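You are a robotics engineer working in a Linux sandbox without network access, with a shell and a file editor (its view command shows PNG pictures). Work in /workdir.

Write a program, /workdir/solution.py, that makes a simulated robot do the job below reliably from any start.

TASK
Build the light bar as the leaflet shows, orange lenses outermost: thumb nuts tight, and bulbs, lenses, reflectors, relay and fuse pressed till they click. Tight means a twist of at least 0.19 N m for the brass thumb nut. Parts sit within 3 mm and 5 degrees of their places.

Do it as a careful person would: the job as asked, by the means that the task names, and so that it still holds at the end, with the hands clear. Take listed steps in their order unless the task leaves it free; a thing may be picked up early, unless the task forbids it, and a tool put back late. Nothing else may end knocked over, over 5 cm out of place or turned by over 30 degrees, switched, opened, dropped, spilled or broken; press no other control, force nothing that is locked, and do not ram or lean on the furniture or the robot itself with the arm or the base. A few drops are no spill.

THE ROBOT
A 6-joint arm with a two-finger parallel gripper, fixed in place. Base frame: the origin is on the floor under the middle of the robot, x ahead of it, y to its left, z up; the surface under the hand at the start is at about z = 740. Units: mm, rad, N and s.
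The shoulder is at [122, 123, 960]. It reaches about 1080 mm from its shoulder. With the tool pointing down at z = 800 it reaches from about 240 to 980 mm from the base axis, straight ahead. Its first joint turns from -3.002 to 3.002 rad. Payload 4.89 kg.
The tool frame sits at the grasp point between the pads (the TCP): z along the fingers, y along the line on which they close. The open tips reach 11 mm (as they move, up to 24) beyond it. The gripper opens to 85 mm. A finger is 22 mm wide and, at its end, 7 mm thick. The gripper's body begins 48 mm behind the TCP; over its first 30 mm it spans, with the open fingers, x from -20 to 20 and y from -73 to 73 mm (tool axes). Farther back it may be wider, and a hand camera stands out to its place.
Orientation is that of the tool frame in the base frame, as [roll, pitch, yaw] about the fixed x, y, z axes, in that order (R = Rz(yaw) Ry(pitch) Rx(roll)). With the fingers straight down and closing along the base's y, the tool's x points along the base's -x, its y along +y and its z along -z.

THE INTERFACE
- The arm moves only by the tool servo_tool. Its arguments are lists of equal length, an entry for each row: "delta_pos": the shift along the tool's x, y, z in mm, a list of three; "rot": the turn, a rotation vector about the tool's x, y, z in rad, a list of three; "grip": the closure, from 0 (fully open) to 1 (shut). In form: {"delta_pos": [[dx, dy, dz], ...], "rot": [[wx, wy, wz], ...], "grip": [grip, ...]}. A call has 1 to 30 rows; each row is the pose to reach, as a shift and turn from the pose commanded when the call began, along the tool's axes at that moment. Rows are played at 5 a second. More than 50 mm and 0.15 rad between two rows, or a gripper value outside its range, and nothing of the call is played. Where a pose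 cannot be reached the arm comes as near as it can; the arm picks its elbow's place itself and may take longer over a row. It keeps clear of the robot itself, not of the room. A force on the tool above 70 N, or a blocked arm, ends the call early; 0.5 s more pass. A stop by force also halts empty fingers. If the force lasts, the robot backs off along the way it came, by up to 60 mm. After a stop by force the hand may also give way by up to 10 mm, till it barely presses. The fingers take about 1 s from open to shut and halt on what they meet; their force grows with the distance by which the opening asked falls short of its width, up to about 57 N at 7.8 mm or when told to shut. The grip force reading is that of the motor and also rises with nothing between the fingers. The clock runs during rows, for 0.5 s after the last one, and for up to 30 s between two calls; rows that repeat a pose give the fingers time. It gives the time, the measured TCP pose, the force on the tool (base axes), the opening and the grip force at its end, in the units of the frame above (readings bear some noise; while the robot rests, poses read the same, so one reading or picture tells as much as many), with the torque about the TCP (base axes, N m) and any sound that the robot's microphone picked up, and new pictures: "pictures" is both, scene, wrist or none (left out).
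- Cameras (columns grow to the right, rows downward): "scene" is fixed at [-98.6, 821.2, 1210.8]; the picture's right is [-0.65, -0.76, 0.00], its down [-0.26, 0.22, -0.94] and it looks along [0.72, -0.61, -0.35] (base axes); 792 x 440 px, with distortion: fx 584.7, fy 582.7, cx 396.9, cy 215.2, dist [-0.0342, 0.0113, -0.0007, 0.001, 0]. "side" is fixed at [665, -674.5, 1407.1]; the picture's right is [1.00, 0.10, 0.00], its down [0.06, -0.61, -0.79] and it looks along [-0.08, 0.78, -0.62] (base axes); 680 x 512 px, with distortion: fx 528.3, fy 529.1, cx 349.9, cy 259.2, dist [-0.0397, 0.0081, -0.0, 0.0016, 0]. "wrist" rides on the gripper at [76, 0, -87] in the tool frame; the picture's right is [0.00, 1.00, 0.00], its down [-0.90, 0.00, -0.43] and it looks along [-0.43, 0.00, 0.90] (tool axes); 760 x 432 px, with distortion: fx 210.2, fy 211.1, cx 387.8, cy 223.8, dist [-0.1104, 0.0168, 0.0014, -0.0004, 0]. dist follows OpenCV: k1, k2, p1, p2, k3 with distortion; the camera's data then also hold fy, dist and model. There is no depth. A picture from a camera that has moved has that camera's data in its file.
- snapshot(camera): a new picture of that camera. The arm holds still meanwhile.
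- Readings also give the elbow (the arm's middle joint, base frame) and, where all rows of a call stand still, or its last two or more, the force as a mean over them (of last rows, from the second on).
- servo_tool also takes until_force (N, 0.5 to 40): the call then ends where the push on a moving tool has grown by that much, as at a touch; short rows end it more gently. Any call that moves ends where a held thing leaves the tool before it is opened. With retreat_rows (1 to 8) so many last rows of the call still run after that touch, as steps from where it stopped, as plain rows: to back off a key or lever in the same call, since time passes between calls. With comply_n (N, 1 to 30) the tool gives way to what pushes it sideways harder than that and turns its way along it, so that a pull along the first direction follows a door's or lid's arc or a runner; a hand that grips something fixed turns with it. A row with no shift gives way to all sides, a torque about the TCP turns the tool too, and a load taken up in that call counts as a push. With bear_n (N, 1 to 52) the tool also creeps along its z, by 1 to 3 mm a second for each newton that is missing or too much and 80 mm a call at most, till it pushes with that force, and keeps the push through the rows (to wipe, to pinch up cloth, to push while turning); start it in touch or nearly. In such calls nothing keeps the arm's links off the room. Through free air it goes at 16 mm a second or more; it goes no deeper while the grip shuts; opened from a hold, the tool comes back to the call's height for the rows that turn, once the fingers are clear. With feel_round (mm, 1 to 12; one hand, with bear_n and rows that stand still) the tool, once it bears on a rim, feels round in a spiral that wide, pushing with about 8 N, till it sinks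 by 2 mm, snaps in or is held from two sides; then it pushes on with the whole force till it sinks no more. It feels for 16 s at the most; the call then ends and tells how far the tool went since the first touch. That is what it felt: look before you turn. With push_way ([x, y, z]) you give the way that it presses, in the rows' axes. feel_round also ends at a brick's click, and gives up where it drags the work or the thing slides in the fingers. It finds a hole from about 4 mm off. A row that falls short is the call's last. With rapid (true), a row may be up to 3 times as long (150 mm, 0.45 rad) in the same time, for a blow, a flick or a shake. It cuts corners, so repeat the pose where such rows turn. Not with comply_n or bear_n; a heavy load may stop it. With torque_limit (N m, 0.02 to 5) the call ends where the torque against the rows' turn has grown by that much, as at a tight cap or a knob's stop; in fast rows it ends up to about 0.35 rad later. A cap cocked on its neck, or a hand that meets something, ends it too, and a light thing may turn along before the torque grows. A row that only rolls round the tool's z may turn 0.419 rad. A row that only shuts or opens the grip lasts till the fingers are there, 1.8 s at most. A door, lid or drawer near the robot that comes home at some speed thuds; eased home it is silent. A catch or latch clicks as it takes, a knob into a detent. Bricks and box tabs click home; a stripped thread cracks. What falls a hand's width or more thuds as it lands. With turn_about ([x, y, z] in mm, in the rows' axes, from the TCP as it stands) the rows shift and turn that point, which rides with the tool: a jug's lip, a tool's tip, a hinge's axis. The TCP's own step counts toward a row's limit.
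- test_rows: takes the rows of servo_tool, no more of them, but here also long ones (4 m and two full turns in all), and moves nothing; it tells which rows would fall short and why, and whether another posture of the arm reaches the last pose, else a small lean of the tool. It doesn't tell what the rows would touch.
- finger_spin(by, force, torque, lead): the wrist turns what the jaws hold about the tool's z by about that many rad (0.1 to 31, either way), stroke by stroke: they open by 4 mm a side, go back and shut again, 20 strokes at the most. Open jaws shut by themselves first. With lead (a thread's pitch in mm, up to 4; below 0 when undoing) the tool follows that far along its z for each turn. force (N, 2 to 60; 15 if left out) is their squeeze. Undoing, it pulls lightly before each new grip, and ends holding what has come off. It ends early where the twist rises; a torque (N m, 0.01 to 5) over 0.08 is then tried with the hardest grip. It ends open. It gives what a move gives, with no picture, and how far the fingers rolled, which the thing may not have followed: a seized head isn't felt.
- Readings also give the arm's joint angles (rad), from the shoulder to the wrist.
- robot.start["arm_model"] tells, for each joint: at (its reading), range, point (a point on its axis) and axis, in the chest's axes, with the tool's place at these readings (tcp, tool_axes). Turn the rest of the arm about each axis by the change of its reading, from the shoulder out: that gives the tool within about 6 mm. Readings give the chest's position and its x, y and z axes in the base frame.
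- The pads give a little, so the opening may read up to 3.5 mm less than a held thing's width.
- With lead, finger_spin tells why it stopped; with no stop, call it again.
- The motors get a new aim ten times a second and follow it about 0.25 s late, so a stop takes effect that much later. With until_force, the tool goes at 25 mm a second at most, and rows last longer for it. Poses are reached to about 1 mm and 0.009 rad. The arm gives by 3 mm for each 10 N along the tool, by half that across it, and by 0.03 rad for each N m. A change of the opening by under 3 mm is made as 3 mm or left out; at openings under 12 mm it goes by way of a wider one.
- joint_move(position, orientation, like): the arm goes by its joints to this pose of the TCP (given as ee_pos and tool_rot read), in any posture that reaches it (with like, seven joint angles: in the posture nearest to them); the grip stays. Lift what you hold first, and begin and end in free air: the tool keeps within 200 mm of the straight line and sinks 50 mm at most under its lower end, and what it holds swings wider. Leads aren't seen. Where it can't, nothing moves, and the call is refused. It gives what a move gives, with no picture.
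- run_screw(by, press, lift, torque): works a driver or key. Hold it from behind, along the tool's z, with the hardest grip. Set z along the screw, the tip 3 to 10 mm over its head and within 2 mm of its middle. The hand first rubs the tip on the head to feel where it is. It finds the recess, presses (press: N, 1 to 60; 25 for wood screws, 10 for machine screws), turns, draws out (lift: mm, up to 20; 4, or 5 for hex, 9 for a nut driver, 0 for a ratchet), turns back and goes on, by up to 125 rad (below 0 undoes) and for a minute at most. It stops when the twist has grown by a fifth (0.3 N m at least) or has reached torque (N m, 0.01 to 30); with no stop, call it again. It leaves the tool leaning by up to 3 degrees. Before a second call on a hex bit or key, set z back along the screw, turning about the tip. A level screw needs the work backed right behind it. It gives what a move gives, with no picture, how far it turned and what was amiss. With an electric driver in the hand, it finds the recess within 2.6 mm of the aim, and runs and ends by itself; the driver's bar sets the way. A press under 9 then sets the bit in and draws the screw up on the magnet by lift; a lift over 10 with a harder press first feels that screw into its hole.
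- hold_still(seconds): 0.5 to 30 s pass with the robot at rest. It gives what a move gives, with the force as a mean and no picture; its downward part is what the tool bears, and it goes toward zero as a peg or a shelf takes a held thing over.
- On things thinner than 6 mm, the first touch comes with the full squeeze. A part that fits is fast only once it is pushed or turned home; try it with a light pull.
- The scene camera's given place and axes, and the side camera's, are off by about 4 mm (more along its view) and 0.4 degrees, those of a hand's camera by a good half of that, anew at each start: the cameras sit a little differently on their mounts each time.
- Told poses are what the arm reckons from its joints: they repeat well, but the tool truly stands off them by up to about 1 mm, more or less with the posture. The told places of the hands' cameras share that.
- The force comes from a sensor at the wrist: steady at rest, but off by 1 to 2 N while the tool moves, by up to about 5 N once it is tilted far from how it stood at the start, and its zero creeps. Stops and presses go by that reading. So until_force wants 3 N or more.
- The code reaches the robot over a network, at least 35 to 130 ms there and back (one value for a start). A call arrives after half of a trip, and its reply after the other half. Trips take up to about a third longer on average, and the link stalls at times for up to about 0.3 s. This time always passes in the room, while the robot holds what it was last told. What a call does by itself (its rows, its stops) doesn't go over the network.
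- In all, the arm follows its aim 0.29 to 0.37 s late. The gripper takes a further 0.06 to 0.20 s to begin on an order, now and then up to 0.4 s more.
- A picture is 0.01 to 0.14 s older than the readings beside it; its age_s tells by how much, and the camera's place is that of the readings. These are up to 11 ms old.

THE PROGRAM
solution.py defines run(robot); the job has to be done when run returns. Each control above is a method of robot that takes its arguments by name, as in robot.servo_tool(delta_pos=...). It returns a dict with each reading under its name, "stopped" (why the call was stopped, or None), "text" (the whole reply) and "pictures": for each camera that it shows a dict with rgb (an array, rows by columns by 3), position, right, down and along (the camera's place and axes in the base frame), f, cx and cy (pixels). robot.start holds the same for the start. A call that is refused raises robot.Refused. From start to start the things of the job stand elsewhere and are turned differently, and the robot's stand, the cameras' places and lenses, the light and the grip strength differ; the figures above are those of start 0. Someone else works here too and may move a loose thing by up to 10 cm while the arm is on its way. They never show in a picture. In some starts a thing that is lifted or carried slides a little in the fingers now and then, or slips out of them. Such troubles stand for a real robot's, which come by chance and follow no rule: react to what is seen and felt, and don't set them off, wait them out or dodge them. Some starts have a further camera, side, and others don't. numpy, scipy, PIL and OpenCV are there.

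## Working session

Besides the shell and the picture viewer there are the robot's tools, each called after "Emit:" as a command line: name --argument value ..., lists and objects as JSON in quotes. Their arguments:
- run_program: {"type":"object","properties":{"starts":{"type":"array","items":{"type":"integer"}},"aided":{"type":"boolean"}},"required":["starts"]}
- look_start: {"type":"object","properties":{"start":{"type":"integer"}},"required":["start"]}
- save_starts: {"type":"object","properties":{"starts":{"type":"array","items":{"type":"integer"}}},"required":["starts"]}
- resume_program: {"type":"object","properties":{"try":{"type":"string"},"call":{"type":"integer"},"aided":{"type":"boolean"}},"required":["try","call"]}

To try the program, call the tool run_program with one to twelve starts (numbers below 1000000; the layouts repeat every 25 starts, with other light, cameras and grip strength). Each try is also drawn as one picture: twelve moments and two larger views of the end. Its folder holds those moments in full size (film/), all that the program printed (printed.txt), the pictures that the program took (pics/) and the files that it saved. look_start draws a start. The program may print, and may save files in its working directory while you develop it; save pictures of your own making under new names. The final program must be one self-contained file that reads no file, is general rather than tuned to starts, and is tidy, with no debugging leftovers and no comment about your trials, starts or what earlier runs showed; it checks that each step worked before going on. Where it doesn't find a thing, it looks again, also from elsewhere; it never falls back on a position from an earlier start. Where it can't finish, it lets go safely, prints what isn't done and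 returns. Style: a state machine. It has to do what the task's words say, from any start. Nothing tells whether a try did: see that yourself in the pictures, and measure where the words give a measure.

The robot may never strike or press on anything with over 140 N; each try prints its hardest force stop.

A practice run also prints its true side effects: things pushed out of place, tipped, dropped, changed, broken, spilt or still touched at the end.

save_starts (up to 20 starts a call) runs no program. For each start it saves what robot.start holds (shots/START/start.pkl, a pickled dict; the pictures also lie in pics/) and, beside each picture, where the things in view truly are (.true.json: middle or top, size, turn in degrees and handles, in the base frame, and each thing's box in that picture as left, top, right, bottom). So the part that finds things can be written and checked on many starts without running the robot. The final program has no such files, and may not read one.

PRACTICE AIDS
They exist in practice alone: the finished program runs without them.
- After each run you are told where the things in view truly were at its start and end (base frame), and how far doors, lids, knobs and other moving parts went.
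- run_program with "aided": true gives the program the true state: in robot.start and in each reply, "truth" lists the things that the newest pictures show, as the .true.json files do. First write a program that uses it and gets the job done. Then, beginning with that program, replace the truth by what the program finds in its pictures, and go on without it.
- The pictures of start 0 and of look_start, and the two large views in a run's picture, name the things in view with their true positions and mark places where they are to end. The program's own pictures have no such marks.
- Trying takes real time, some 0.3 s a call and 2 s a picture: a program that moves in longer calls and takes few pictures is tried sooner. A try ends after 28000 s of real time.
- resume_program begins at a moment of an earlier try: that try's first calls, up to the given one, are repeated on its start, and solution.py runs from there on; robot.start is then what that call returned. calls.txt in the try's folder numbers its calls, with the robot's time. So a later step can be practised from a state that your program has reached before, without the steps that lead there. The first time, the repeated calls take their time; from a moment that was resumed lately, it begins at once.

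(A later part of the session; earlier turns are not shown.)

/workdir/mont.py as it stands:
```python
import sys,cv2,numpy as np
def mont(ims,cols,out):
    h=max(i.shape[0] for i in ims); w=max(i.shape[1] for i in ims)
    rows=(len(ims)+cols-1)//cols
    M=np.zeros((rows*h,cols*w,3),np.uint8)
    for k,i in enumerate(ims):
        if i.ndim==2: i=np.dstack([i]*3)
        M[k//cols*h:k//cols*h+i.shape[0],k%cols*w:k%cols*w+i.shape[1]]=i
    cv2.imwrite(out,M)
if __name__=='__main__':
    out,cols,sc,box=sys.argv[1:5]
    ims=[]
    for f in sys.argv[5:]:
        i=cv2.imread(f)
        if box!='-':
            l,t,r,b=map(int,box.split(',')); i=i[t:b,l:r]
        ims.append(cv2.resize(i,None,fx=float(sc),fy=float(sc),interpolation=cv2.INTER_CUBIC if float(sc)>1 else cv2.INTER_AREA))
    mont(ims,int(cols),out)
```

View /workdir/v/o.png

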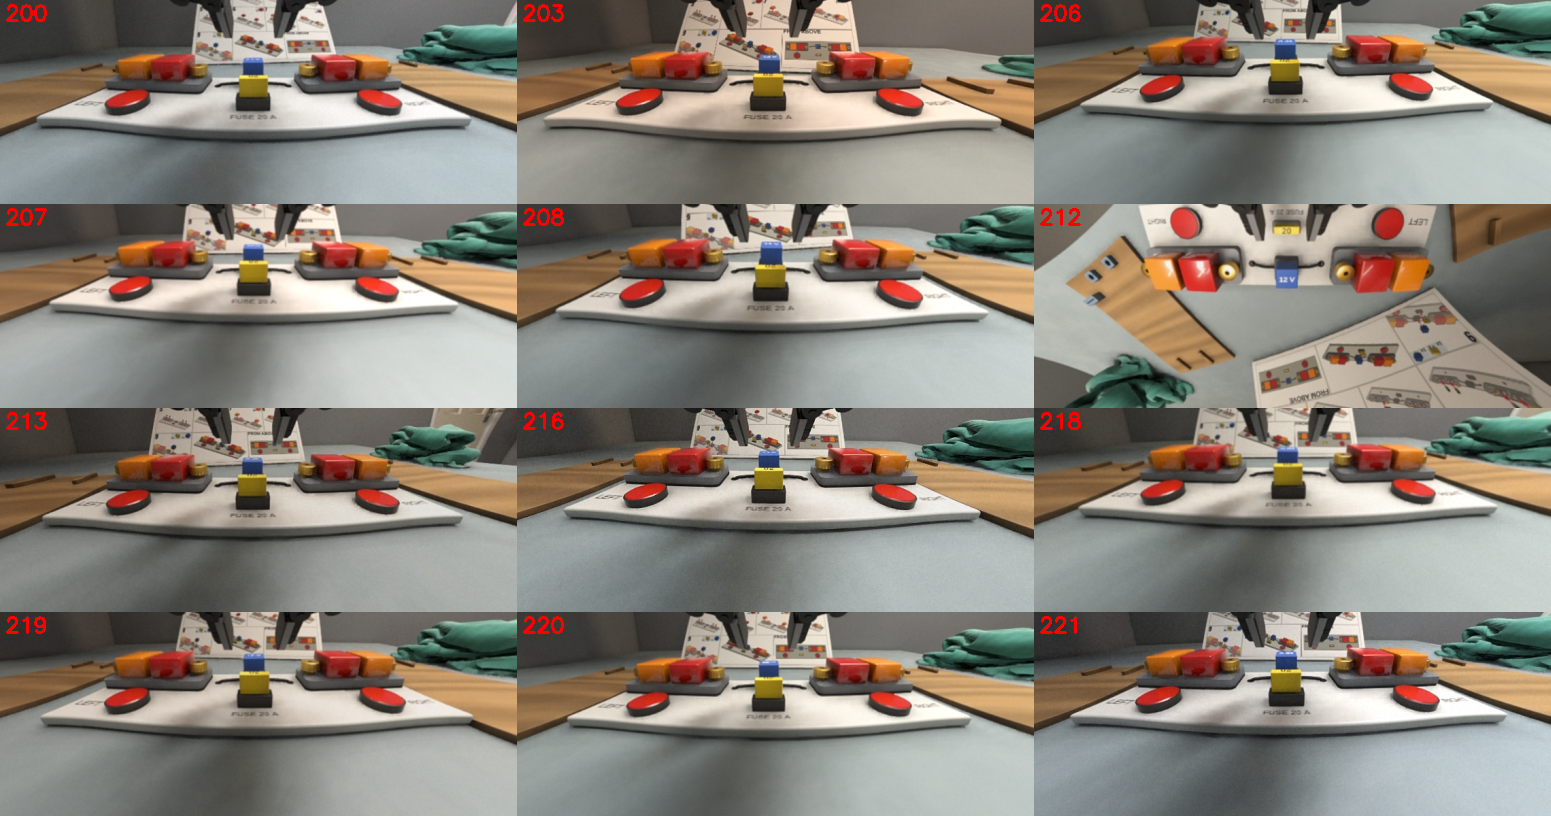

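```bash
cd /workdir; cmp solution.py v/sol_055.py && echo same; wc -l solution.py; python lint.py; ls; ls -d */*055* 2>/dev/null | head -20
```

```text
same
2331 solution.py
unknown attrs set()
unused [] [] long lines 0
a1.py
a10.py
a11.py
a2.py
a3.py
a4.py
a5.py
a6.py
a7.py
a8.py
a9.py
ba.pkl
build.sh
close1.pkl
close2.pkl
collect.py
cols.pkl
dev.py
dev0.py
e1.py
e2.py
e3.py
e4.py
e5.py
e6.py
e7.py
e8.py
e9.py
ed.py
exp_head.py
extra.py
harness.py
lg.sh
lib0.py
lint.py
mk.py
mont.py
mounts.pkl
mounts_ba.pkl
p1.py
pics
replay.py
runs
shots
sm.py
sol.py
solution.py
src
start0
t1.py
t10.py
t11.py
t12.py
t13.py
t2.py
t20.py
t21.py
t22.py
t23.py
t24.py
t25.py
t26.py
t27.py
t28.py
t29.py
t3.py
t30.py
t31.py
t32.py
t33.py
t34.py
t35.py
t36.py
t37.py
t38.py
t4.py
t40.py
t41.py
t42.py
t43.py
t44.py
t45.py
t46.py
t47.py
t48.py
t49.py
t5.py
t50.py
t51.py
t52.py
t53.py
t54.py
t55.py
t56.py
t57.py
t58.py
t6.py
t7.py
t8.py
t9.py
v
x_slip.py
runs/055_start200
runs/055_start203
runs/055_start206
runs/055_start207
runs/055_start208
runs/055_start212
runs/055_start213
runs/055_start216
runs/055_start218
runs/055_start219
runs/055_start220
runs/055_start221
v/sol_055.py
v/src_055
```

```bash
cd /workdir; cat dev.py | head -120; ls src; wc -l src/*
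```

```text
from sol import *
import pickle,glob,json,time,sys
from mont import mont
np.set_printoptions(precision=2,suppress=True,linewidth=170)
def load(s,mount=None):
    f=sorted(glob.glob(f'runs/00[5-7]_start{s}/log.pkl'))[0] if isinstance(s,int) else f'runs/{s}/log.pkl'
    L=pickle.load(open(f,'rb')); m=mount or Mount(); V=[]
    for l in L:
        p=dict(l['pic'])
        if p['rgb'].ndim<3: p['rgb']=cv2.imdecode(p['rgb'],1)
        v=View(p,l['pose'][:3,3] if 'pose' in l else l['p'],l['w'],m); v.tag=l['tag']; v.truth=l.get('truth'); v.told=p['position']; V.append(v)
    return V
def bgr(a): return np.ascontiguousarray(np.clip(a,0,255).astype(np.uint8)[...,::-1])
def table_frame(V):
    g=[np.array(t['centre']) for t in V[0].truth if 'gasket' in t['name']]
    u=unit(g[0]-g[1]); return frame(np.column_stack([np.cross(u,Z),u,Z]),[*((g[0]+g[1])/2)[:2],740])
def mosaic(V,F,xs,ys,z):
    P=apply(F,np.stack(np.broadcast_arrays(xs[:,None],ys[None],z),-1))
    best=np.full(P.shape[:2],1e9); im=np.zeros(P.shape)
    for v in V:
        d=np.where(v.shows(P),norm(P-v.eye),1e10); m=d<best; best[m]=d[m]; im[m]=v.sample(v.project(P))[m]
    return im
def draw(things,v,X,half,size=300,flip=True,dots=True):
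    u,w=v.project(np.array(X,float)); h=half*v.focal[0]/norm(np.array(X)-v.eye)
    s=size/(2*h); M=np.array([[s,0,size/2-s*u],[0,s,size/2-s*w]])
    im=cv2.warpAffine(v.rgb,M,(size,size),flags=cv2.INTER_CUBIC); im=bgr(im*min(2.2,120/im.mean()))
    for t in things:
        tr=Tracing(t,v,[o for o in things if o is not t])
        for p in v.project(apply(t.pose,t.model.points[tr.index])):
            cv2.circle(im,tuple(np.round((M@[*p,1])*16).astype(int)),12,(0,255,0),-1,cv2.LINE_AA,4)
    return np.ascontiguousarray(im[::-1,::-1]) if flip else im
def truepose(t,model):
    return shift(t['centre'])@turn(Z,t['yaw']*DEG)@shift(-model.middle)
def measure(sets,sel,names):
    """sets: (thing,views,others); sel(P,ways)->mask; names: dict name-> fn(P)->displacement field"""
    A=[];b=[];W=[]
    for th,V,O in sets:
        for t in trace(th,V,O):
            t.match(th.pose,3); P=th.model.points[t.index]; m=sel(P,th.model.ways[t.index])
            if m.sum()==0: continue
            g=t.slope[m]@th.pose[:3,:3]
            A.append(np.column_stack([(f(P[m])*g).sum(1) for f in names.values()])); b.append(t.offset[m]); W.append(t.weight[m]*(1+t.offset[m]**2))
    A=np.vstack(A);b=np.concatenate(b);W=np.concatenate(W); x=np.zeros(A.shape[1])
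    for sg in (2,1,.5,.4,.4,.4):
        w=W/(1+((A@x-b)/sg)**2); x=np.linalg.solve((A.T*w)@A+np.eye(len(x))*.1,(A.T*w)@b)
    return ' '.join(f'{k}{v:+.2f}' for k,v in zip(names,x))+f'  n={len(b)} res={np.median(np.abs(A@x-b)):.2f}'
def ring(sets,z,at=(0,0),rad=1e3,rin=0,round_=False):
    c=np.array([*at,0]); sel=lambda P,w:(np.abs(P[:,2]-z)<.01)&(norm(P[:,:2]-at)<rad)&(norm(P[:,:2]-at)>rin)&(np.abs(w[:,2])<.01)
    n={'dx':lambda P:X,'dy':lambda P:Y,'dz':lambda P:Z}
    P=sets[0][0].model.points; P=P[sel(P,sets[0][0].model.ways)]; h=np.abs(P-c).max(0)
    if round_: n['dD']=lambda P:unit((P-c)*[1,1,0])/2
    else: n['dX']=lambda P:(P-c)*X/h[0]/2; n['dY']=lambda P:(P-c)*Y/h[1]/2
    print('ring z',z,at,2*h[:2],measure(sets,sel,n))
def loadc(s):
    V=load(s); m,b=pickle.load(open('mounts_ba.pkl','rb'))[s if isinstance(s,int) else int(s.split('start')[1])]; V[0].mount.pose=m
    return V,Thing(BAR,b)
def rest(model,R,xy,z):
    P=R@shift(-model.middle); return shift(*xy,z-apply(P,model.corners)[:,2].min())@P
def brute(model,views,xy,z,Rs,yaws,others=()):
    out=[]
    for R in Rs:
        for y in yaws:
            th=Thing(model,rest(model,turn(Z,y*DEG)@R,xy,z)); sc=fit(th,views,others,LEVEL,(8,6,4,3,2)); out.append((sc,th))
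    out.sort(key=lambda o:-o[0]); th=out[0][1]; sc=fit(th,views,others); print([round(o[0],2) for o in out[:4]],round(sc,2),th.middle,th.pose[:3,2],th.pose[:3,0]); return th
def shape_fit(build,par,sets,its=(3,3,2,2,2),sig=2.0):
    """sets: [thing,views,others,stiffness]"""
    par=dict(par); p0=np.array(list(par.values()),float); keys=list(par)
    for reach in its:
        M=build(**par); D=[]
        for k in keys:
            for e in (1e-3,-1e-3):
                M2=build(**{**par,k:par[k]+e})
                if M2.points.shape==M.points.shape and np.abs(M2.points-M.points).max()<.01: D.append((M2.points-M.points)/e); break
            else: D.append(0*M.points)
        D=np.array(D); H=np.eye(len(keys))/sig**2; g=-H@(np.array(list(par.values()))-p0); sc=[]
        for th,V,O,K in sets:
            th.model=M; sc.append(fit(th,V,O,K,(reach,2)))
            T=[t.match(th.pose,reach) for t in trace(th,V,O)]
            if not T: continue
            A=np.vstack([np.hstack([np.einsum('nk,pnk->np',t.slope@th.pose[:3,:3],D[:,t.index]),t.rows(th.middle)]) for t in T]); b=np.concatenate([t.offset for t in T]); w=np.concatenate([t.weight for t in T])
            n=len(keys); N=(A.T*w)@A; r=(A.T*w)@b; N[n:,n:]+=K; Ni=np.linalg.inv(N[n:,n:])
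            H+=N[:n,:n]-N[:n,n:]@Ni@N[n:,:n]; g+=r[:n]-N[:n,n:]@Ni@r[n:]
        d=np.linalg.solve(H,g)
        for k,x in zip(keys,d): par[k]+=x*1.3
        print(round(np.mean(sc),3),end=' ')
    sd=np.sqrt(np.diag(np.linalg.inv(H)))
    print(' '.join(f'{k}={v:.2f}({s:.2f})' for (k,v),s in zip(par.items(),sd))); M=build(**par)
    for s in sets: s[0].model=M
    return M
NAMES={GASKET:'gasket',BACK:'back',NUT:'nut',BULB:'bulb',RED_LENS:'red lens',ORANGE_LENS:'orange lens',REFLECTOR:'reflector',RELAY:'relay',FUSE:'fuse'}
def judge(found,truth):
    out=[]
    for M,n in ((NUT,4),(BULB,4),(RED_LENS,2),(ORANGE_LENS,2),(REFLECTOR,2),(RELAY,1),(FUSE,1)):
        f=[t for t in found if t.model is M]
        e=[min([norm(t.middle-q['centre']) for t in f]+[99]) for q in truth if NAMES[M] in q['name']]
        out.append(f"{NAMES[M][:4]}{'' if len(f)==n else '!!'+str(len(f))} {min([t.likeness for t in f]+[1]):.2f}"+(f' e{max(e):.1f}' if e and max(e)>2 else ''))
    return ' | '.join(out)
INV={v:k for k,v in NAMES.items()}
def world(s):
    w=pickle.load(open(f'v/world{s}.pkl','rb')); b=Bench(); b.bar=Thing(BAR,shift(w['bar'][:3,3])@turn(Z,heading(w['bar'][:3,0]))); b.boards=[Thing(BOARDS[i],shift(0,0,b.level-740)@p) for i,p in w['boards']]; b.leaflet=Thing(LEAFLET,w['leaflet'])
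    b.loose=[Thing(INV[n],p) for n,p in w['parts']]
    return b,Planner(Kinematics(pickle.load(open(f'shots/{s}/start.pkl','rb'))),b)
def lean(p): return int(round(angle_between(p[:3,2],-Z)/DEG*(1 if p[2,0]>-.02 else -1)))
class Run:
    """views of a run by call number; state saved at CHOOSE"""
    def __init__(s,name):
        import io
        s.dir=sorted(glob.glob(f'runs/{name}*'))[0]; s.r=pickle.load(open(s.dir+'/rec.pkl','rb')); s.calls=s.r['calls']
        F=sorted(glob.glob(s.dir+'/pics/*_wrist.png'),key=lambda f:int(f.split('/')[-1].split('_')[0]))
        K=[i+1 for i,c in enumerate(s.calls) if 'wrist' in c[2]['pictures']]; s.files=dict(zip(K,F[-len(K):])); s.mount=s.state(max(s.r['saves']))[2] if s.r['saves'] else Mount()
    def state(s,call):
        import io,sol
        M=[BAR,*BOARDS,LEAFLET,*KINDS,*KINDS.values()]
        class U(pickle.Unpickler):
            def persistent_load(s,p): return M[p[1]] if p[0]=='m' else getattr(sol,p[1])
        return U(io.BytesIO(s.r['saves'][max(k for k in s.r['saves'] if k<=call)])).load()
    def __getitem__(s,k):
        q=s.calls[k-1][2]; p=dict(q['pictures']['wrist'],rgb=cv2.imread(s.files[k])[...,::-1]); return View(p,np.array(q['ee_pos']),q['grip_width'],s.mount)
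    def crops(s,ks,X,half,things=(),size=300,cols=4,out='v/o.png'): mont([draw(list(things),s[k],X,half,size) for k in ks],cols,out)
    def whole(s,ks,cols=2,sc=1,out='v/o.png'): mont([cv2.resize(cv2.imread(s.files[k]),None,fx=sc,fy=sc,interpolation=cv2.INTER_AREA) for k in ks],cols,out)
00_head.py
10_kin.py
20_view.py
30_solids.py
35_models.py
40_fit.py
45_sweep.py
50_find.py
55_job.py
60_scene.py
65_plan.py
70_arm.py
80_build.py
   106 src/00_head.py
    58 src/10_kin.py
   113 src/20_view.py
   154 src/30_solids.py
    58 src/35_models.py
   160 src/40_fit.py
   124 src/45_sweep.py
   244 src/50_find.py
   118 src/55_job.py
   201 src/60_scene.py
   306 src/65_plan.py
   124 src/70_arm.py
   565 src/80_build.py
  2331 total
```

```bash
cd /workdir; cat src/80_build.py | head -330
```

```text
# ---------------------------------------------------------------- the state machine

class State(Enum):
    OVERVIEW = auto()
    CALIBRATE = auto()
    SURVEY = auto()
    CHOOSE = auto()
    INSPECT = auto()
    PICK = auto()
    SET_DOWN = auto()
    ALIGN = auto()
    INSERT = auto()
    PRESS = auto()
    PUSH = auto()
    RUN_DOWN = auto()
    TIGHTEN = auto()
    CHECK = auto()
    RECOVER = auto()
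    FIND_BAR = auto()
    RESEAT = auto()
    UNCLIP = auto()
    FINISH = auto()
    END = auto()


class Builder:
    """Each state is a method that does its step, checks it and returns the next state."""

    ATTEMPTS = 14  # for each part; also the most setbacks in a row
    STROKE = 2.8  # how far the wrist rolls to either side to turn a nut
    TWIST, LEAST_TWIST = 0.3, 0.24  # N m
    PLUNGE = 110  # N mm: the most that a push times the way left to go may come to

    def __init__(self, robot):
        self.bench, self.jobs = Bench(), leaflet_jobs()
        self.planner = Planner(Kinematics(robot.start), self.bench)
        self.arm = Arm(robot, self.planner)
        self.job = self.part = self.move = self.seat = None
        self.in_hand = None  # the held part's pose in the tool frame
        self.fast = self.bar_in_doubt = False
        self.surveys = self.setbacks = 0
        self.high_views = []
        self.rechecked, self.doubts = [], []  # parts handled since a pop was heard, and pops never cleared up

    def run(self, state=State.OVERVIEW):
        while state is not State.END:
            try:
                state = getattr(self, state.name.lower())()
            except (Setback, self.arm.robot.Refused) as trouble:
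                print(f"{self.job}: {trouble}" if self.job else trouble)
                self.setbacks += 1
                hopeful = self.setbacks < self.ATTEMPTS
                state = State.END if state is State.FINISH else State.RECOVER if hopeful else State.FINISH
        left = [str(job) for job in self.jobs if not job.done] + self.doubts
        print("Not done: " + ", ".join(left) if left else "The light bar is built.")

    # ---- looking round

    def pictures(self, poses):
        """The views from those of the poses that the arm can get to."""
        self.arm.rise()
        views = [self.arm.travel(pose, Arm.FULL_OPENING, look=True)
                 for pose in poses if pose is not None and self.arm.route(pose)]
        if not views:
            raise Setback("the arm can't get to where it would look")
        return views

    def overview(self):
        """Finds the bar, the boards and the leaflet from high up."""
        bench, origin = self.bench, self.planner.kinematics.origin
        bench.bar, bench.boards = None, []

        def high_pose(azimuth):
            return shift(origin) @ turn(Z, azimuth * DEG) @ shift(620 + 30 * (self.setbacks % 3), 0, 160) @ DOWN

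        def find(model, stance, level, centre, half):
            thing = locate(model, shift(Z * TABLE_Z) @ stance, TABLE_Z + level, views,
                           centre + np.outer((-half, half), X + Y), bench.things())
            return thing if thing and thing.likeness > 0.3 else None

        views = []
        for azimuth in (15, 60, -30, 105, -75):
            views += self.pictures([high_pose(azimuth)])
            bar = find(BAR, np.eye(4), BAR_TOP - 1, self.arm.pose[:3, 3], 400)
            if bar and bar.likeness > 0.6:
                break
        else:
            raise Setback("the bar isn't to be seen")
        views += self.pictures(high_pose(heading(bar.middle - origin) / DEG + change) for change in (30, 0, -30))
        bench.bar = find(BAR, np.eye(4), BAR_TOP - 1, bar.middle, 40) or bar
        calibrate(self.arm.mount, bench.bar, views)
        balance(self.arm.mount, bench.bar, views)
        for _ in BOARDS:
            bench.boards += filter(None, [find(BOARDS[0], np.eye(4), BOARD_TOP, bar.middle, 450)])
        behind = bar.middle + 250 * self.planner.outward(bar.middle)
        bench.leaflet = find(LEAFLET, LEAFLET_STANCE, 0, behind, 220)
        if len(bench.boards) < 2 or not bench.leaflet:
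            raise Setback("the boards or the leaflet aren't to be seen")
        bench.find_cloth(views)
        self.high_views = views
        return State.CALIBRATE

    def calibrate(self):
        """Looks at the bar from all sides to learn its exact place and that of the camera on the hand."""
        bar, poses = self.bench.bar, []
        way = self.planner.outward(bar.middle)
        for yaw, height, lean in ((-2.3, 100, 0 * X), (-1.4, 90, X), (-0.5, 170, 0 * X), (0, 70, -Y), (0, 70, 0 * X),
                                  (1.0, 90, -X), (2.0, 120, 0 * X)):
            choices = (self.planner.raised(shift(bar.middle - back * way + height * Z) @ turn(Z, heading(way))
                                           @ turn(lean, 0.45) @ turn(Z, yaw) @ DOWN) for back in (25, 60, 100))
            poses.append(next((pose for pose in choices if self.planner.effort(pose) < np.inf), None))
        views = self.pictures(poses)
        calibrate(self.arm.mount, bar, views)
        balance(self.arm.mount, bar, views)
        if min(likeness(Thing(BAR, bar.pose), [view], (), SLIDING, (2,)) for view in views) < FAIR:
            self.arm.mount.pose = Mount.STATED
            raise Setback("the hand camera couldn't be calibrated")
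        return State.SURVEY

    def survey(self):
        """Looks the bench over for loose parts; after the first time farther out, and from other places."""
        bench = self.bench
        middle = np.mean([board.middle for board in bench.boards], axis=0)
        way = unit(np.cross(bench.boards[0].middle - bench.boards[1].middle, Z))
        way *= np.sign(way @ self.planner.outward(middle))
        if self.surveys:
            change = 30 * (-1) ** self.surveys
            lanes = {along + change: np.array([-270, -150, -30, 90]) - change for along in range(600, -601, -120)}
        else:
            lanes = {along: (80, -40, -160) if abs(along) > 300 else (-20, -160)
                     for along in (480, 350, 220, 75, -75, -220, -350, -480)}
        eyes = [middle + ahead * way + along * np.cross(Z, way) + 190 * Z
                for k, (along, lane) in enumerate(lanes.items(), 1) for ahead in lane[::(-1) ** k]]
        views = self.pictures(self.planner.viewpoint(eye, way, 0) for eye in eyes)
        self.surveys += 1
        bench.review(views, middle, np.inf)
        for model in PLATES:
            bench.find_plates(model, self.to_fit(model), views)
        bench.find_cloth(self.high_views + views)
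        bench.refit_boards(views)
        return State.CHOOSE

    def find_bar(self):
        """Finds the bar anew, with what is fitted to it."""
        bench = self.bench
        views = self.pictures(self.planner.close_ups(bench.bar.middle, 210))
        known = Thing(BAR, bench.bar.pose)
        known.likeness = likeness(known, views, (), SLIDING)
        found = locate(BAR, shift(Z * bench.level), bench.level + BAR_TOP - 1, views,
                       known.middle + np.outer((-130, 130), X + Y), ())
        bar = found if found and found.likeness > known.likeness else known
        bar.pose = bar.pose @ turn(Z, np.pi * (bar.pose[:3, 0] @ known.pose[:3, 0] < 0))
        fitted = [Thing(thing.model, bar.pose @ inverse(bench.bar.pose) @ thing.pose) for thing in bench.fitted]
        if likeness(bar, views, fitted, SLIDING, (8, 6, 4, 3, 2)) < 0.4:
            raise Setback("the bar isn't to be seen")
        bench.move_bar(bar.pose)
        self.bar_in_doubt = False
        return State.CHOOSE

    # ---- fetching a part

    def to_fit(self, model):
        return sum(job.kind.model is model and not job.done for job in self.jobs)

    def choose(self):
        """Takes up the next job. A plate that is missing may lie on a seat, so it has to be found first."""
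        self.job = job = next((job for job in self.jobs if not job.done), None)
        if self.bar_in_doubt:
            return State.FIND_BAR
        if self.arm.clicks < 0:
            return State.RESEAT
        self.rechecked.clear()
        if not job or job.attempts >= self.ATTEMPTS:
            return State.FINISH
        job.attempts += 1
        parts = [thing for thing in self.bench.loose if thing.model is job.kind.model]
        if len(parts) < (self.to_fit(job.kind.model) if job.kind.model in PLATES else 1):
            job.attempts += 2
            return State.SURVEY
        if self.part not in parts:
            self.part = min(parts, key=lambda part: norm(part.middle - self.bench.seat(job)[:3, 3]))
        return State.INSPECT

    def inspect(self):
        """Takes a close look at the part and what lies round it, and plans the next move."""
        part, centre = self.part, self.part.middle
        swivel = (0.5, 0, -0.5)[self.job.attempts % 3]
        views = self.pictures(self.planner.close_ups(centre, 90 + 0.7 * part.model.radius, swivel))
        self.bench.review(views, centre, 40)
        if part.model in PLATES and (part not in self.bench.loose or part.likeness < GOOD):
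            if not self.bench.seek_plate(part, views):
                slanted = [pose for swivel in (1.1, -1.1) for pose in self.planner.close_ups(centre, 150, swivel)]
                self.bench.seek_plate(part, self.pictures(slanted))
        if part not in self.bench.loose or part.model is not self.job.kind.model or norm(part.middle - centre) > 25:
            return State.CHOOSE
        self.part, self.move = self.planner.next_move(part, self.job)
        if not self.move and self.bench.felt:
            self.bench.felt.clear()
            self.part, self.move = self.planner.next_move(part, self.job)
        if not self.move:
            self.bench.loose.remove(part)
            raise Setback("no grip reaches the part")
        return State.PICK

    def pick(self):
        arm, part, move = self.arm, self.part, self.move
        tool = shift(-move.drag) @ move.pose @ move.grip
        view = arm.travel(self.planner.raised(drawn_back(tool)), move.opening, look=True)
        seen = Thing(part.model, part.pose)
        if likeness(seen, [view], self.bench.neighbours(part), leeway(1, 1, 0.1, 1e-3, 1e-3, 1e-3), (3, 2)) < 0.3:
            raise Setback("the part is no longer where it was seen")
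        offset = shift(seen.middle - part.middle)
        if arm.feel(offset @ drawn_back(tool), offset @ tool):
            if arm.pose[2, 3] > tool[2, 3] + 2.5:
                self.bench.felt.append(apply(arm.pose, hand_corners(arm.opening)[:8]))
                raise Setback("the fingers met something on their way down")
            arm.play([shift(Z) @ arm.aim])
        if norm(move.drag) > 2:
            arm.open_to(move.width + 6)
            arm.feel(shift(move.drag) @ arm.aim, force=8)
        in_hand = inverse(arm.pose) @ offset @ move.pose
        arm.open_to(0)
        if not -4 < arm.opening - move.width < 2 + 25 * abs(move.skew):
            arm.open_to(move.opening)
            raise Setback("the fingers missed the part")
        self.bench.felt.clear()
        self.in_hand = shift(Y * (inverse(move.grip) - in_hand)[1, 3]) @ in_hand
        if not move.final:
            return State.UNCLIP if part in self.bench.fitted else State.SET_DOWN
        self.seat = shift(-self.job.kind.drop * Z) @ move.target
        if self.job.kind.is_started(part.pose, self.seat):
            self.seat[:2, 3] = seen.pose[:2, 3]
            return State.INSERT
        return State.ALIGN

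    def holds_part(self):
        return self.arm.opening > max(self.move.width - 6, 2)

    def check_hold(self):
        if not self.holds_part():
            raise Setback("the part has slipped out")

    def carry(self, target):
        """Brings the held part over the target and returns the view from there. Where the arm can, it keeps the
        part low, so that it wouldn't bounce or roll far if it slipped."""
        arm, start, tool = self.arm, self.arm.aim, target @ self.move.grip
        load = apply(self.in_hand, self.part.model.cloud[::3])
        rows = self.planner.low_path(start, tool, self.part, load, arm.opening)
        held_back = arm.feel(rows[0] if rows else shift(14 * Z) @ start, force=40) or arm.push < -8
        self.check_hold()
        if held_back:
            arm.play(arm.line(start, step=3))
            self.let_go()
            self.bar_in_doubt = True
            raise Setback("the part is stuck")
        if rows:
            return arm.glide(*rows[1:], step=22, look=True)
        return arm.travel(self.planner.raised(tool, load), 0, load, look=True)

    def see_held(self, view):
        self.check_hold()
        held = find_in_hand(self.part.model, self.in_hand, self.move.skew, view)
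        self.in_hand = inverse(view.tool) @ held.pose
        return held

    def let_go(self):
        self.arm.ease()
        self.part.pose, self.in_hand = self.arm.pose @ self.in_hand, None
        self.arm.open_to(self.move.width + Planner.RELEASE)

    def set_down(self):
        arm, move = self.arm, self.move
        self.see_held(self.carry(move.target))
        tool = move.target @ inverse(self.in_hand)
        if self.planner.effort(tool) == np.inf:
            tool = move.target @ move.grip
        if not arm.feel(shift(3 * Z) @ tool):
            arm.feel(shift(-1.5 * Z) @ tool, force=3, step=1)
        elif arm.pose[2, 3] > tool[2, 3] + 8 and move.target is not move.pose:
            self.bench.felt.append(apply(arm.pose @ self.in_hand, self.part.model.cloud))
            raise Setback("something lies where the part was to be put down")
        self.let_go()
        arm.glide(drawn_back(arm.aim), step=10)
        return State.CHOOSE

    # ---- fitting it

    def see_seat(self, view, held):
        """Finds the seat in the view; this also makes up for where the arm errs in this posture."""
        bench, host = self.bench, self.job.host
        bar, moved, over = Thing(BAR, bench.bar.pose), Thing(BAR, bench.bar.pose), [held, *bench.fitted]
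        match = likeness(bar, [view], over, leeway(2, 2, 0.02, 1e-5, 1e-5, 0.005), (5, 4, 3, 2))
        if match < GOOD and likeness(moved, [view], over, SLIDING, (14, 11, 8, 6, 4, 3, 2)) > max(GOOD, 1.3 * match):
            bar = moved
        elif match < 0.35:
            self.bar_in_doubt = True
            raise Setback("the bar is no longer where it was seen")
        bench.move_bar(shift(Z * (bench.level - bar.pose[2, 3])) @ bar.pose)
        if host:
            others = [held, *[thing for thing in bench.fitted if thing is not host.part]]
            likeness(host.part, [view], others, leeway(1, 1, 0.01, 1e-5, 1e-5, 0.005), (3, 2))
        seat = bench.seat(self.job)
        self.seat = min(twins(held.model, seat, True), key=lambda twin: angle_between(twin[:3, 0], held.pose[:3, 0]))
        if held.model in ROUND:
            self.seat[:3, :3] = (swing(held.pose[:3, 2], Z) @ held.pose)[:3, :3]

    def over_seat(self, height):
        return shift(height * Z) @ self.seat @ inverse(self.in_hand)

    def height(self):
        return (self.arm.pose @ self.in_hand)[2, 3] - self.seat[2, 3]

    def align(self):
        """Lines the part up just over its seat, by pictures that show both."""
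        arm, kind = self.arm, self.job.kind
        taken = apply(self.in_hand, kind.model.middle)

        def line_up(view):
            held = self.see_held(view)
            self.see_seat(view, held)
            slide = norm(apply(self.in_hand, kind.model.middle) - taken)
            unsure = kind.model in ROUND and slide > 1.2 + 0.3 * self.job.attempts
            barred = slide > 2 and not self.planner.admits(self.over_seat(kind.drop + 2), self.move.width, self.part)
            if unsure or barred:
                raise Setback("the part has slid too far in the fingers")

        line_up(self.carry(shift(Z * (kind.entry + 5)) @ self.seat))
        if arm.feel(self.over_seat(kind.entry + 5), look=True):
            raise Setback("the part met something above its seat")
        line_up(arm.view())
```

```bash
cd /workdir; cat src/80_build.py | sed -n 331,570p; cat runs/055_start219/printed.txt
```

```text
        arm.glide(self.over_seat(kind.entry + 2.5))
        arm.clicks = min(arm.clicks, 0)
        return State.INSERT

    def has_clicked(self):
        if self.arm.clicks < 0:
            raise Setback("a fitted part has popped out")
        return self.arm.clicks > 0

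    def insert(self):
        """Lowers the part into what guides it. If it lands on the rim, the hand feels round for the way in,
        then tries places nearby, most of them ahead and behind, which is the way that the camera judges worst."""
        arm, kind = self.arm, self.job.kind
        self.fast, self.bar_in_doubt, arm.snaps = False, True, 0
        must_sink = kind.sinks and self.height() > kind.entry

        def goes_in():
            arm.feel(shift(Z * (kind.drop - 1 - self.height())) @ arm.aim, force=4, step=2)
            if not self.has_clicked():
                self.check_hold()
            for force in (3, 10, 25):
                before = arm.pose[2, 3]
                if kind.clicks and not self.has_clicked():
                    arm.press(force, 1.2)
            blocked = must_sink and arm.pose[2, 3] > before - 1.5
            return self.has_clicked() or (self.height() < kind.caught and not blocked)

        def feels_in():
            arm.ease()
            if not self.has_clicked():
                arm.bear(8, [arm.aim] * 5, feel_round=3)
            return goes_in()

        def lift_to(ahead, aside):
            arm.ease()
            offset = ahead * unit(np.cross(Z, arm.aim[:3, 1])) + aside * arm.aim[:3, 1]
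            arm.glide(shift(3 * Z) @ arm.aim, shift(offset) @ self.over_seat(kind.entry + 2.5))

        def goes_in_at(ahead, aside):
            lift_to(ahead, aside)
            return goes_in()

        nearby = [(-1.2, 0), (1.2, 0), (0, -1), (0, 1), (-2.4, 0), (2.4, 0)]
        if not (goes_in() or feels_in() or kind.shallow or any(itertools.starmap(goes_in_at, nearby))):
            lift_to(0, 0)
            raise Setback("the part doesn't go onto its seat")
        if kind.model is NUT:
            return State.RUN_DOWN
        return State.PUSH if kind.slides and not self.job.pushes else State.PRESS

    def press(self):
        """Presses harder, till the part clicks or, if it is a plate, lies flat."""
        kind = self.job.kind
        if kind.clicks:
            for force in (40, 52):
                if not self.has_clicked():
                    self.arm.press(force, 1.4)
            if not self.has_clicked() and self.height() > kind.caught:
                raise Setback("the part doesn't go into its seat")
            return State.PUSH
        if self.height() >= kind.drop + 1.5:
            self.arm.press(8, 1.4)
        self.fast = self.height() < kind.drop + 1.5
        return State.CHECK

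    def push(self):
        """Lets the part go, and pushes on its top unless it is known to be home. A click that came along with
        a pop counts only after that push; which part has popped is found out later."""
        arm, home = self.arm, self.arm.clicks > 0
        self.let_go()
        if not home and arm.clicks <= 0:
            self.job.pushes += 1
            self.push_on(Thing(self.part.model, self.seat))
        self.fast = home or arm.snaps > 0
        return State.CHECK

    def push_on(self, part):
        """Pushes a part down till it clicks, with shut fingers, which can't slide along it as a grip can.
        The farther it has to go, the gentler the push, since the hand would land hard when it gives way."""
        arm, clicks, tool = self.arm, self.arm.clicks, upright(self.arm.aim)
        tool[:3, 3] = (*part.middle[:2], part.cloud[:, 2].max() + finger_tip(0))
        arm.travel(self.planner.raised(tool), 0)
        arm.open_to(0)
        if not arm.feel(shift(6 * Z) @ tool):
            arm.feel(shift(-3 * Z) @ tool, step=1)
        for force in (12, 30, 52, 52):
            gap = arm.pose[2, 3] - tool[2, 3]
            if arm.clicks <= clicks and gap > -4:
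                arm.press(min(force, self.PLUNGE / max(gap, 1)), 1.6)
        arm.ease()

    def regrip_nut(self, roll, opening):
        """Lets the nut go, turns back to the given roll, squarely over the stud, and takes it again."""
        arm = self.arm
        nut = arm.pose @ self.in_hand
        arm.open_to(self.move.width + 10)
        tool = upright(arm.aim)
        tool[:3, 3] = self.seat[:3, 3] + Z * (max(self.height(), 0) + NUT_HOLD + finger_tip(self.move.width))
        if norm(step_between(arm.aim, tool) / Arm.SLACK) > 1:
            arm.glide(tool)
        arm.play(arm.rolls(roll))
        arm.open_to(opening)
        self.in_hand = inverse(arm.pose) @ nut

    def run_down(self):
        """Spins the nut down its thread with a light grip, which can't overtighten it."""
        arm, light = self.arm, self.move.width - 4.5
        if norm(self.in_hand[:2, 3]) < 1 and self.in_hand[2, 2] < -0.999:
            arm.bear(3, arm.rolls(self.STROKE), torque_limit=0.12)
        for _ in range(9):
            self.regrip_nut(-self.STROKE, light)
            arm.bear(2, arm.rolls(self.STROKE), torque_limit=0.12)
            if "torque" in str(arm.stopped) and self.height() < 2.5:
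                break
        return State.TIGHTEN if self.height() < 2.5 else State.CHECK

    def tighten(self):
        """Turns the nut slowly up to the twist, then measures what it takes to turn it any further."""
        arm = self.arm
        for _ in range(6):
            self.regrip_nut(min(arm.posture[5], 0), 0)
            arm.play(arm.rolls(self.STROKE, 0.03), torque_limit=self.TWIST)
            if arm.stopped:
                arm.play([arm.aim @ turn(Z, 0.03), arm.aim @ turn(Z, 0.045)])
                self.fast = arm.twist > self.LEAST_TWIST
            if self.fast:
                break
        return State.CHECK

    def check(self):
        """Lets the part go, and sees whether it sits in its place."""
        arm, bench, job, part = self.arm, self.bench, self.job, self.part
        if self.in_hand is not None:
            self.let_go()
        view = arm.glide(self.planner.raised(shift(35 * Z) @ arm.aim), step=20, look=True)
        if not self.fast:
            part.pose = shift(Z * max(part.pose[2, 3] - self.seat[2, 3], 0)) @ self.seat
            raise Setback("the part isn't fast yet")
        offset, part.pose = (part.pose - self.seat)[:3, 3] * [1, 1, 0], bench.seat(job)
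        self.bar_in_doubt = not bench.shows_in_place(part, [view])
        if self.bar_in_doubt:
            views = self.pictures(self.planner.close_ups(part.middle, 100 + 0.7 * part.model.radius))
            # What has clicked or is tight may have taken the bar along to where it was let go.
            places = [part] if part.model in PLATES else [part, Thing(part.model, shift(offset) @ part.pose)]
            if not any(bench.shows_in_place(place, views) for place in places):
                raise Setback("the part isn't in its place")
        bench.loose.remove(part)
        bench.fitted.append(part)
        arm.clicks = min(arm.clicks - job.kind.clicks, 0)
        job.part, self.setbacks = part, 0
        return State.CHOOSE

    # ---- when a step fails

    def recover(self):
        """Frees the hand: a held part goes back to where it lay, and a lost one is sought below where it was lost."""
        arm, move, job = self.arm, self.move, self.job
        if not self.surveys:
            return State.OVERVIEW
        arm.ease()
        if self.in_hand is None:
            return State.CHOOSE
        if not self.holds_part():
            self.let_go()
            self.bench.drop(self.part)
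        elif move.final and arm.clicks >= 0 and job.kind.is_started(arm.pose @ self.in_hand, self.bench.seat(job)):
            self.let_go()
        elif move.target is not move.pose:
            move.target, move.final = move.pose, False
            return State.SET_DOWN
        else:
            self.put_down_here()
        return State.CHOOSE

    def reseat(self):
        """After a pop, takes the nearest fitted part that hasn't been tried. If it has left its place it is to be
        fitted anew; if not, a push shows whether it is the one. Bulbs under a lens come last, with the lens off."""
        arm, bench = self.arm, self.bench
        suspects = [part for part in bench.fitted if KINDS[part.model].clicks
                    and part not in self.rechecked and self.rechecked.count(bench.cover(part)) < 2]
        if not suspects:
            self.doubts.append("a part that popped out and couldn't be pressed back")
            arm.clicks += 1
            return State.CHOOSE
        suspect = min(suspects, key=lambda part: (bool(bench.cover(part)), norm(part.middle - self.seat[:3, 3])))
        self.part = part = bench.cover(suspect) or suspect
        self.job = next((job for job in self.jobs if job.part is part), None)
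        self.rechecked.append(part)
        if part is not suspect:
            self.move = self.planner.aside(part, self.job)
            return State.PICK if self.move else State.CHOOSE
        if bench.shows_in_place(part, self.pictures(self.planner.close_ups(part.middle, 110))):
            self.push_on(part)
        else:
            self.count_as_loose()
        return State.CHOOSE

    def unclip(self):
        """Works a fitted lens loose by rocking it under a pull that is too light to lift the bar."""
        arm, seated = self.arm, self.arm.aim
        self.bar_in_doubt = True
        for _ in range(20):
            if arm.pose[2, 3] < seated[2, 3] + 3:
                pulled = shift(Z * np.clip(Arm.GIVE * (arm.push + 10), -1, 1.5)) @ arm.aim
                arm.play([pulled @ turn(X, angle) for angle in (0.02, 0.02, -0.02, -0.02, 0, 0)])
        if arm.push < -4:
            arm.play(arm.line(seated, step=1))
            self.let_go()
            raise Setback("the lens doesn't come off")
        self.count_as_loose()
        return State.SET_DOWN

    def count_as_loose(self):
        self.bench.fitted.remove(self.part)
        self.bench.loose.append(self.part)
        self.job.part = None
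        self.arm.clicks += 1

    def put_down_here(self):
        lowest = apply(self.arm.pose @ self.in_hand, self.part.model.corners)[:, 2].min()
        self.arm.feel(shift(Z * (self.bench.level - lowest)) @ self.arm.aim)
        self.let_go()

    def finish(self):
        if self.in_hand is not None:
            self.put_down_here()
        self.arm.rise()
        way = self.planner.outward(self.arm.pose[:3, 3])
        rest = shift(self.planner.kinematics.origin + 480 * way + 30 * Z) @ turn(Z, heading(way)) @ DOWN
        self.arm.travel(rest, Arm.FULL_OPENING)
        return State.END


def run(robot):
    Builder(robot).run()
left gasket: the part isn't in its place
left lamp back: the fingers met something on their way down
left lamp back: the part has slipped out
right outer bulb: the fingers met something on their way down
right outer bulb: the fingers met something on their way down
left orange lens: the part isn't fast yet
left orange lens: the part met something above its seat
left orange lens: the part met something above its seat
left orange lens: the fingers missed the part
left orange lens: the part is no longer where it was seen
left orange lens: the part met something above its seat
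The light bar is built.
```

```bash
cd /workdir; sed -n 545,625p runs/055_start219/calls.txt | cut -c1-260; cat t55.py; cat extra.py | head -50
```

```text
545 1255.2 s servo_tool
546 1260.3 s servo_tool
547 1261.8 s servo_tool
548 1263.3 s servo_tool
549 1267.2 s servo_tool
550 1270.3 s servo_tool
551 1272.4 s servo_tool
552 1274.9 s servo_tool
553 1276.4 s servo_tool
554 1278.9 s servo_tool
555 1280.8 s servo_tool
556 1282.5 s servo_tool
557 1285.0 s servo_tool
558 1286.7 s servo_tool
559 1288.0 s servo_tool
560 1289.0 s servo_tool
561 1291.7 s servo_tool
562 1293.2 s servo_tool
563 1294.9 s servo_tool
564 1300.7 s servo_tool
565 1303.8 s servo_tool
566 1305.9 s servo_tool
567 1307.0 s servo_tool
568 1308.3 s servo_tool
569 1312.4 s servo_tool
570 1313.9 s servo_tool
571 1315.5 s servo_tool
572 1321.5 s servo_tool
573 1324.7 s servo_tool
574 1326.3 s servo_tool
575 1327.8 s servo_tool
576 1333.0 s servo_tool
577 1334.5 s servo_tool
578 1336.0 s servo_tool
579 1340.4 s servo_tool
580 1343.5 s servo_tool
581 1345.6 s servo_tool
582 1348.1 s servo_tool
583 1349.6 s servo_tool
584 1351.7 s servo_tool
585 1353.6 s servo_tool
586 1355.3 s servo_tool
587 1357.9 s servo_tool
588 1359.2 s servo_tool
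589 1360.4 s servo_tool
590 1361.3 s servo_tool
591 1364.9 s servo_tool
592 1366.3 s servo_tool
593 1368.0 s servo_tool
594 1373.2 s servo_tool
595 1376.0 s servo_tool
596 1378.1 s servo_tool
597 1380.2 s servo_tool
598 1381.9 s servo_tool
599 1384.0 s servo_tool
600 1385.1 s servo_tool
601 1386.6 s servo_tool
602 1388.5 s servo_tool
603 1390.3 s servo_tool
604 1392.2 s servo_tool
605 1394.3 s servo_tool
606 1395.2 s servo_tool
607 1396.0 s servo_tool
608 1396.9 s servo_tool
609 1398.0 s servo_tool
610 1399.3 s servo_tool
611 1402.8 s servo_tool
612 1404.3 s servo_tool
613 1405.8 s servo_tool
614 1411.6 s servo_tool
615 1414.9 s servo_tool
616 1417.0 s servo_tool
617 1418.9 s servo_tool
618 1421.2 s servo_tool
619 1423.3 s servo_tool
620 1424.4 s servo_tool
621 1425.9 s servo_tool
622 1427.8 s servo_tool
623 1429.7 s servo_tool
624 1431.5 s servo_tool
625 1432.4 s servo_tool
from dev import *
def prepare(name):
    r=Plain(name); ks=[k for k in sorted(r.files) if k>0]; V=[r[k] for k in ks[:4]]
    bar=locate(BAR,shift(Z*TABLE_Z),TABLE_Z+13,V,V[0].tool[:3,3]+np.outer((-400,400),X+Y),[]); calibrate(r.mount,bar,V)
    V=[r[k] for k in ks[4:11]]; calibrate(r.mount,bar,V); balance(r.mount,bar,V); return r,bar
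if __name__=='__main__':
  ims=[]
  for name,sets,c in (('047_start190',[(446,447,448),(454,455,456),(463,464,465)],[716,-207,747]),('047_start197',[(464,465,466),(471,472,473),(482,483,484),(491,492,493),(500,502,503)],[464,606,747])):
    r,bar=prepare(name); print(name,bar.pose[:3,3])
    for ks in sets:
        V=[r[k] for k in ks]; f=discover(V,[],lambda p:norm(p-c)<50)
        for t in f: print('  ',ks,NAMES[t.model],t.middle,t.pose[:3,2],round(t.likeness,2))
        ims+=[draw(f,v,c,35,200) for v in V]
  mont(ims,6,'v/o.png')
_tp=turn_along_print
def turn_along_print(relay,views,others):
    ends = np.array([(x, y, RELAY_TOP + 0.3) for x in (-9, -7, -5, 5, 7, 9) for y in (-2, 0, 2)])
    points=np.vstack([apply(relay.pose, ends), apply(relay.pose @ turn(Z, np.pi / 2), ends)])
    r=[(round(float(unit(v.eye - points[0]) @ relay.pose[:3, 2]),2),bool(visible(points, v, others).all()),v.sample(v.project(points))[:, 0].reshape(2, -1).mean(1).round()) for v in views]
    p=relay.pose; _tp(relay,views,others); _log('   print',r,'turned' if relay.pose is not p else '',relay.pose[:3,0],relay.pose[:3,2],f'{relay.likeness:.2f}')
```

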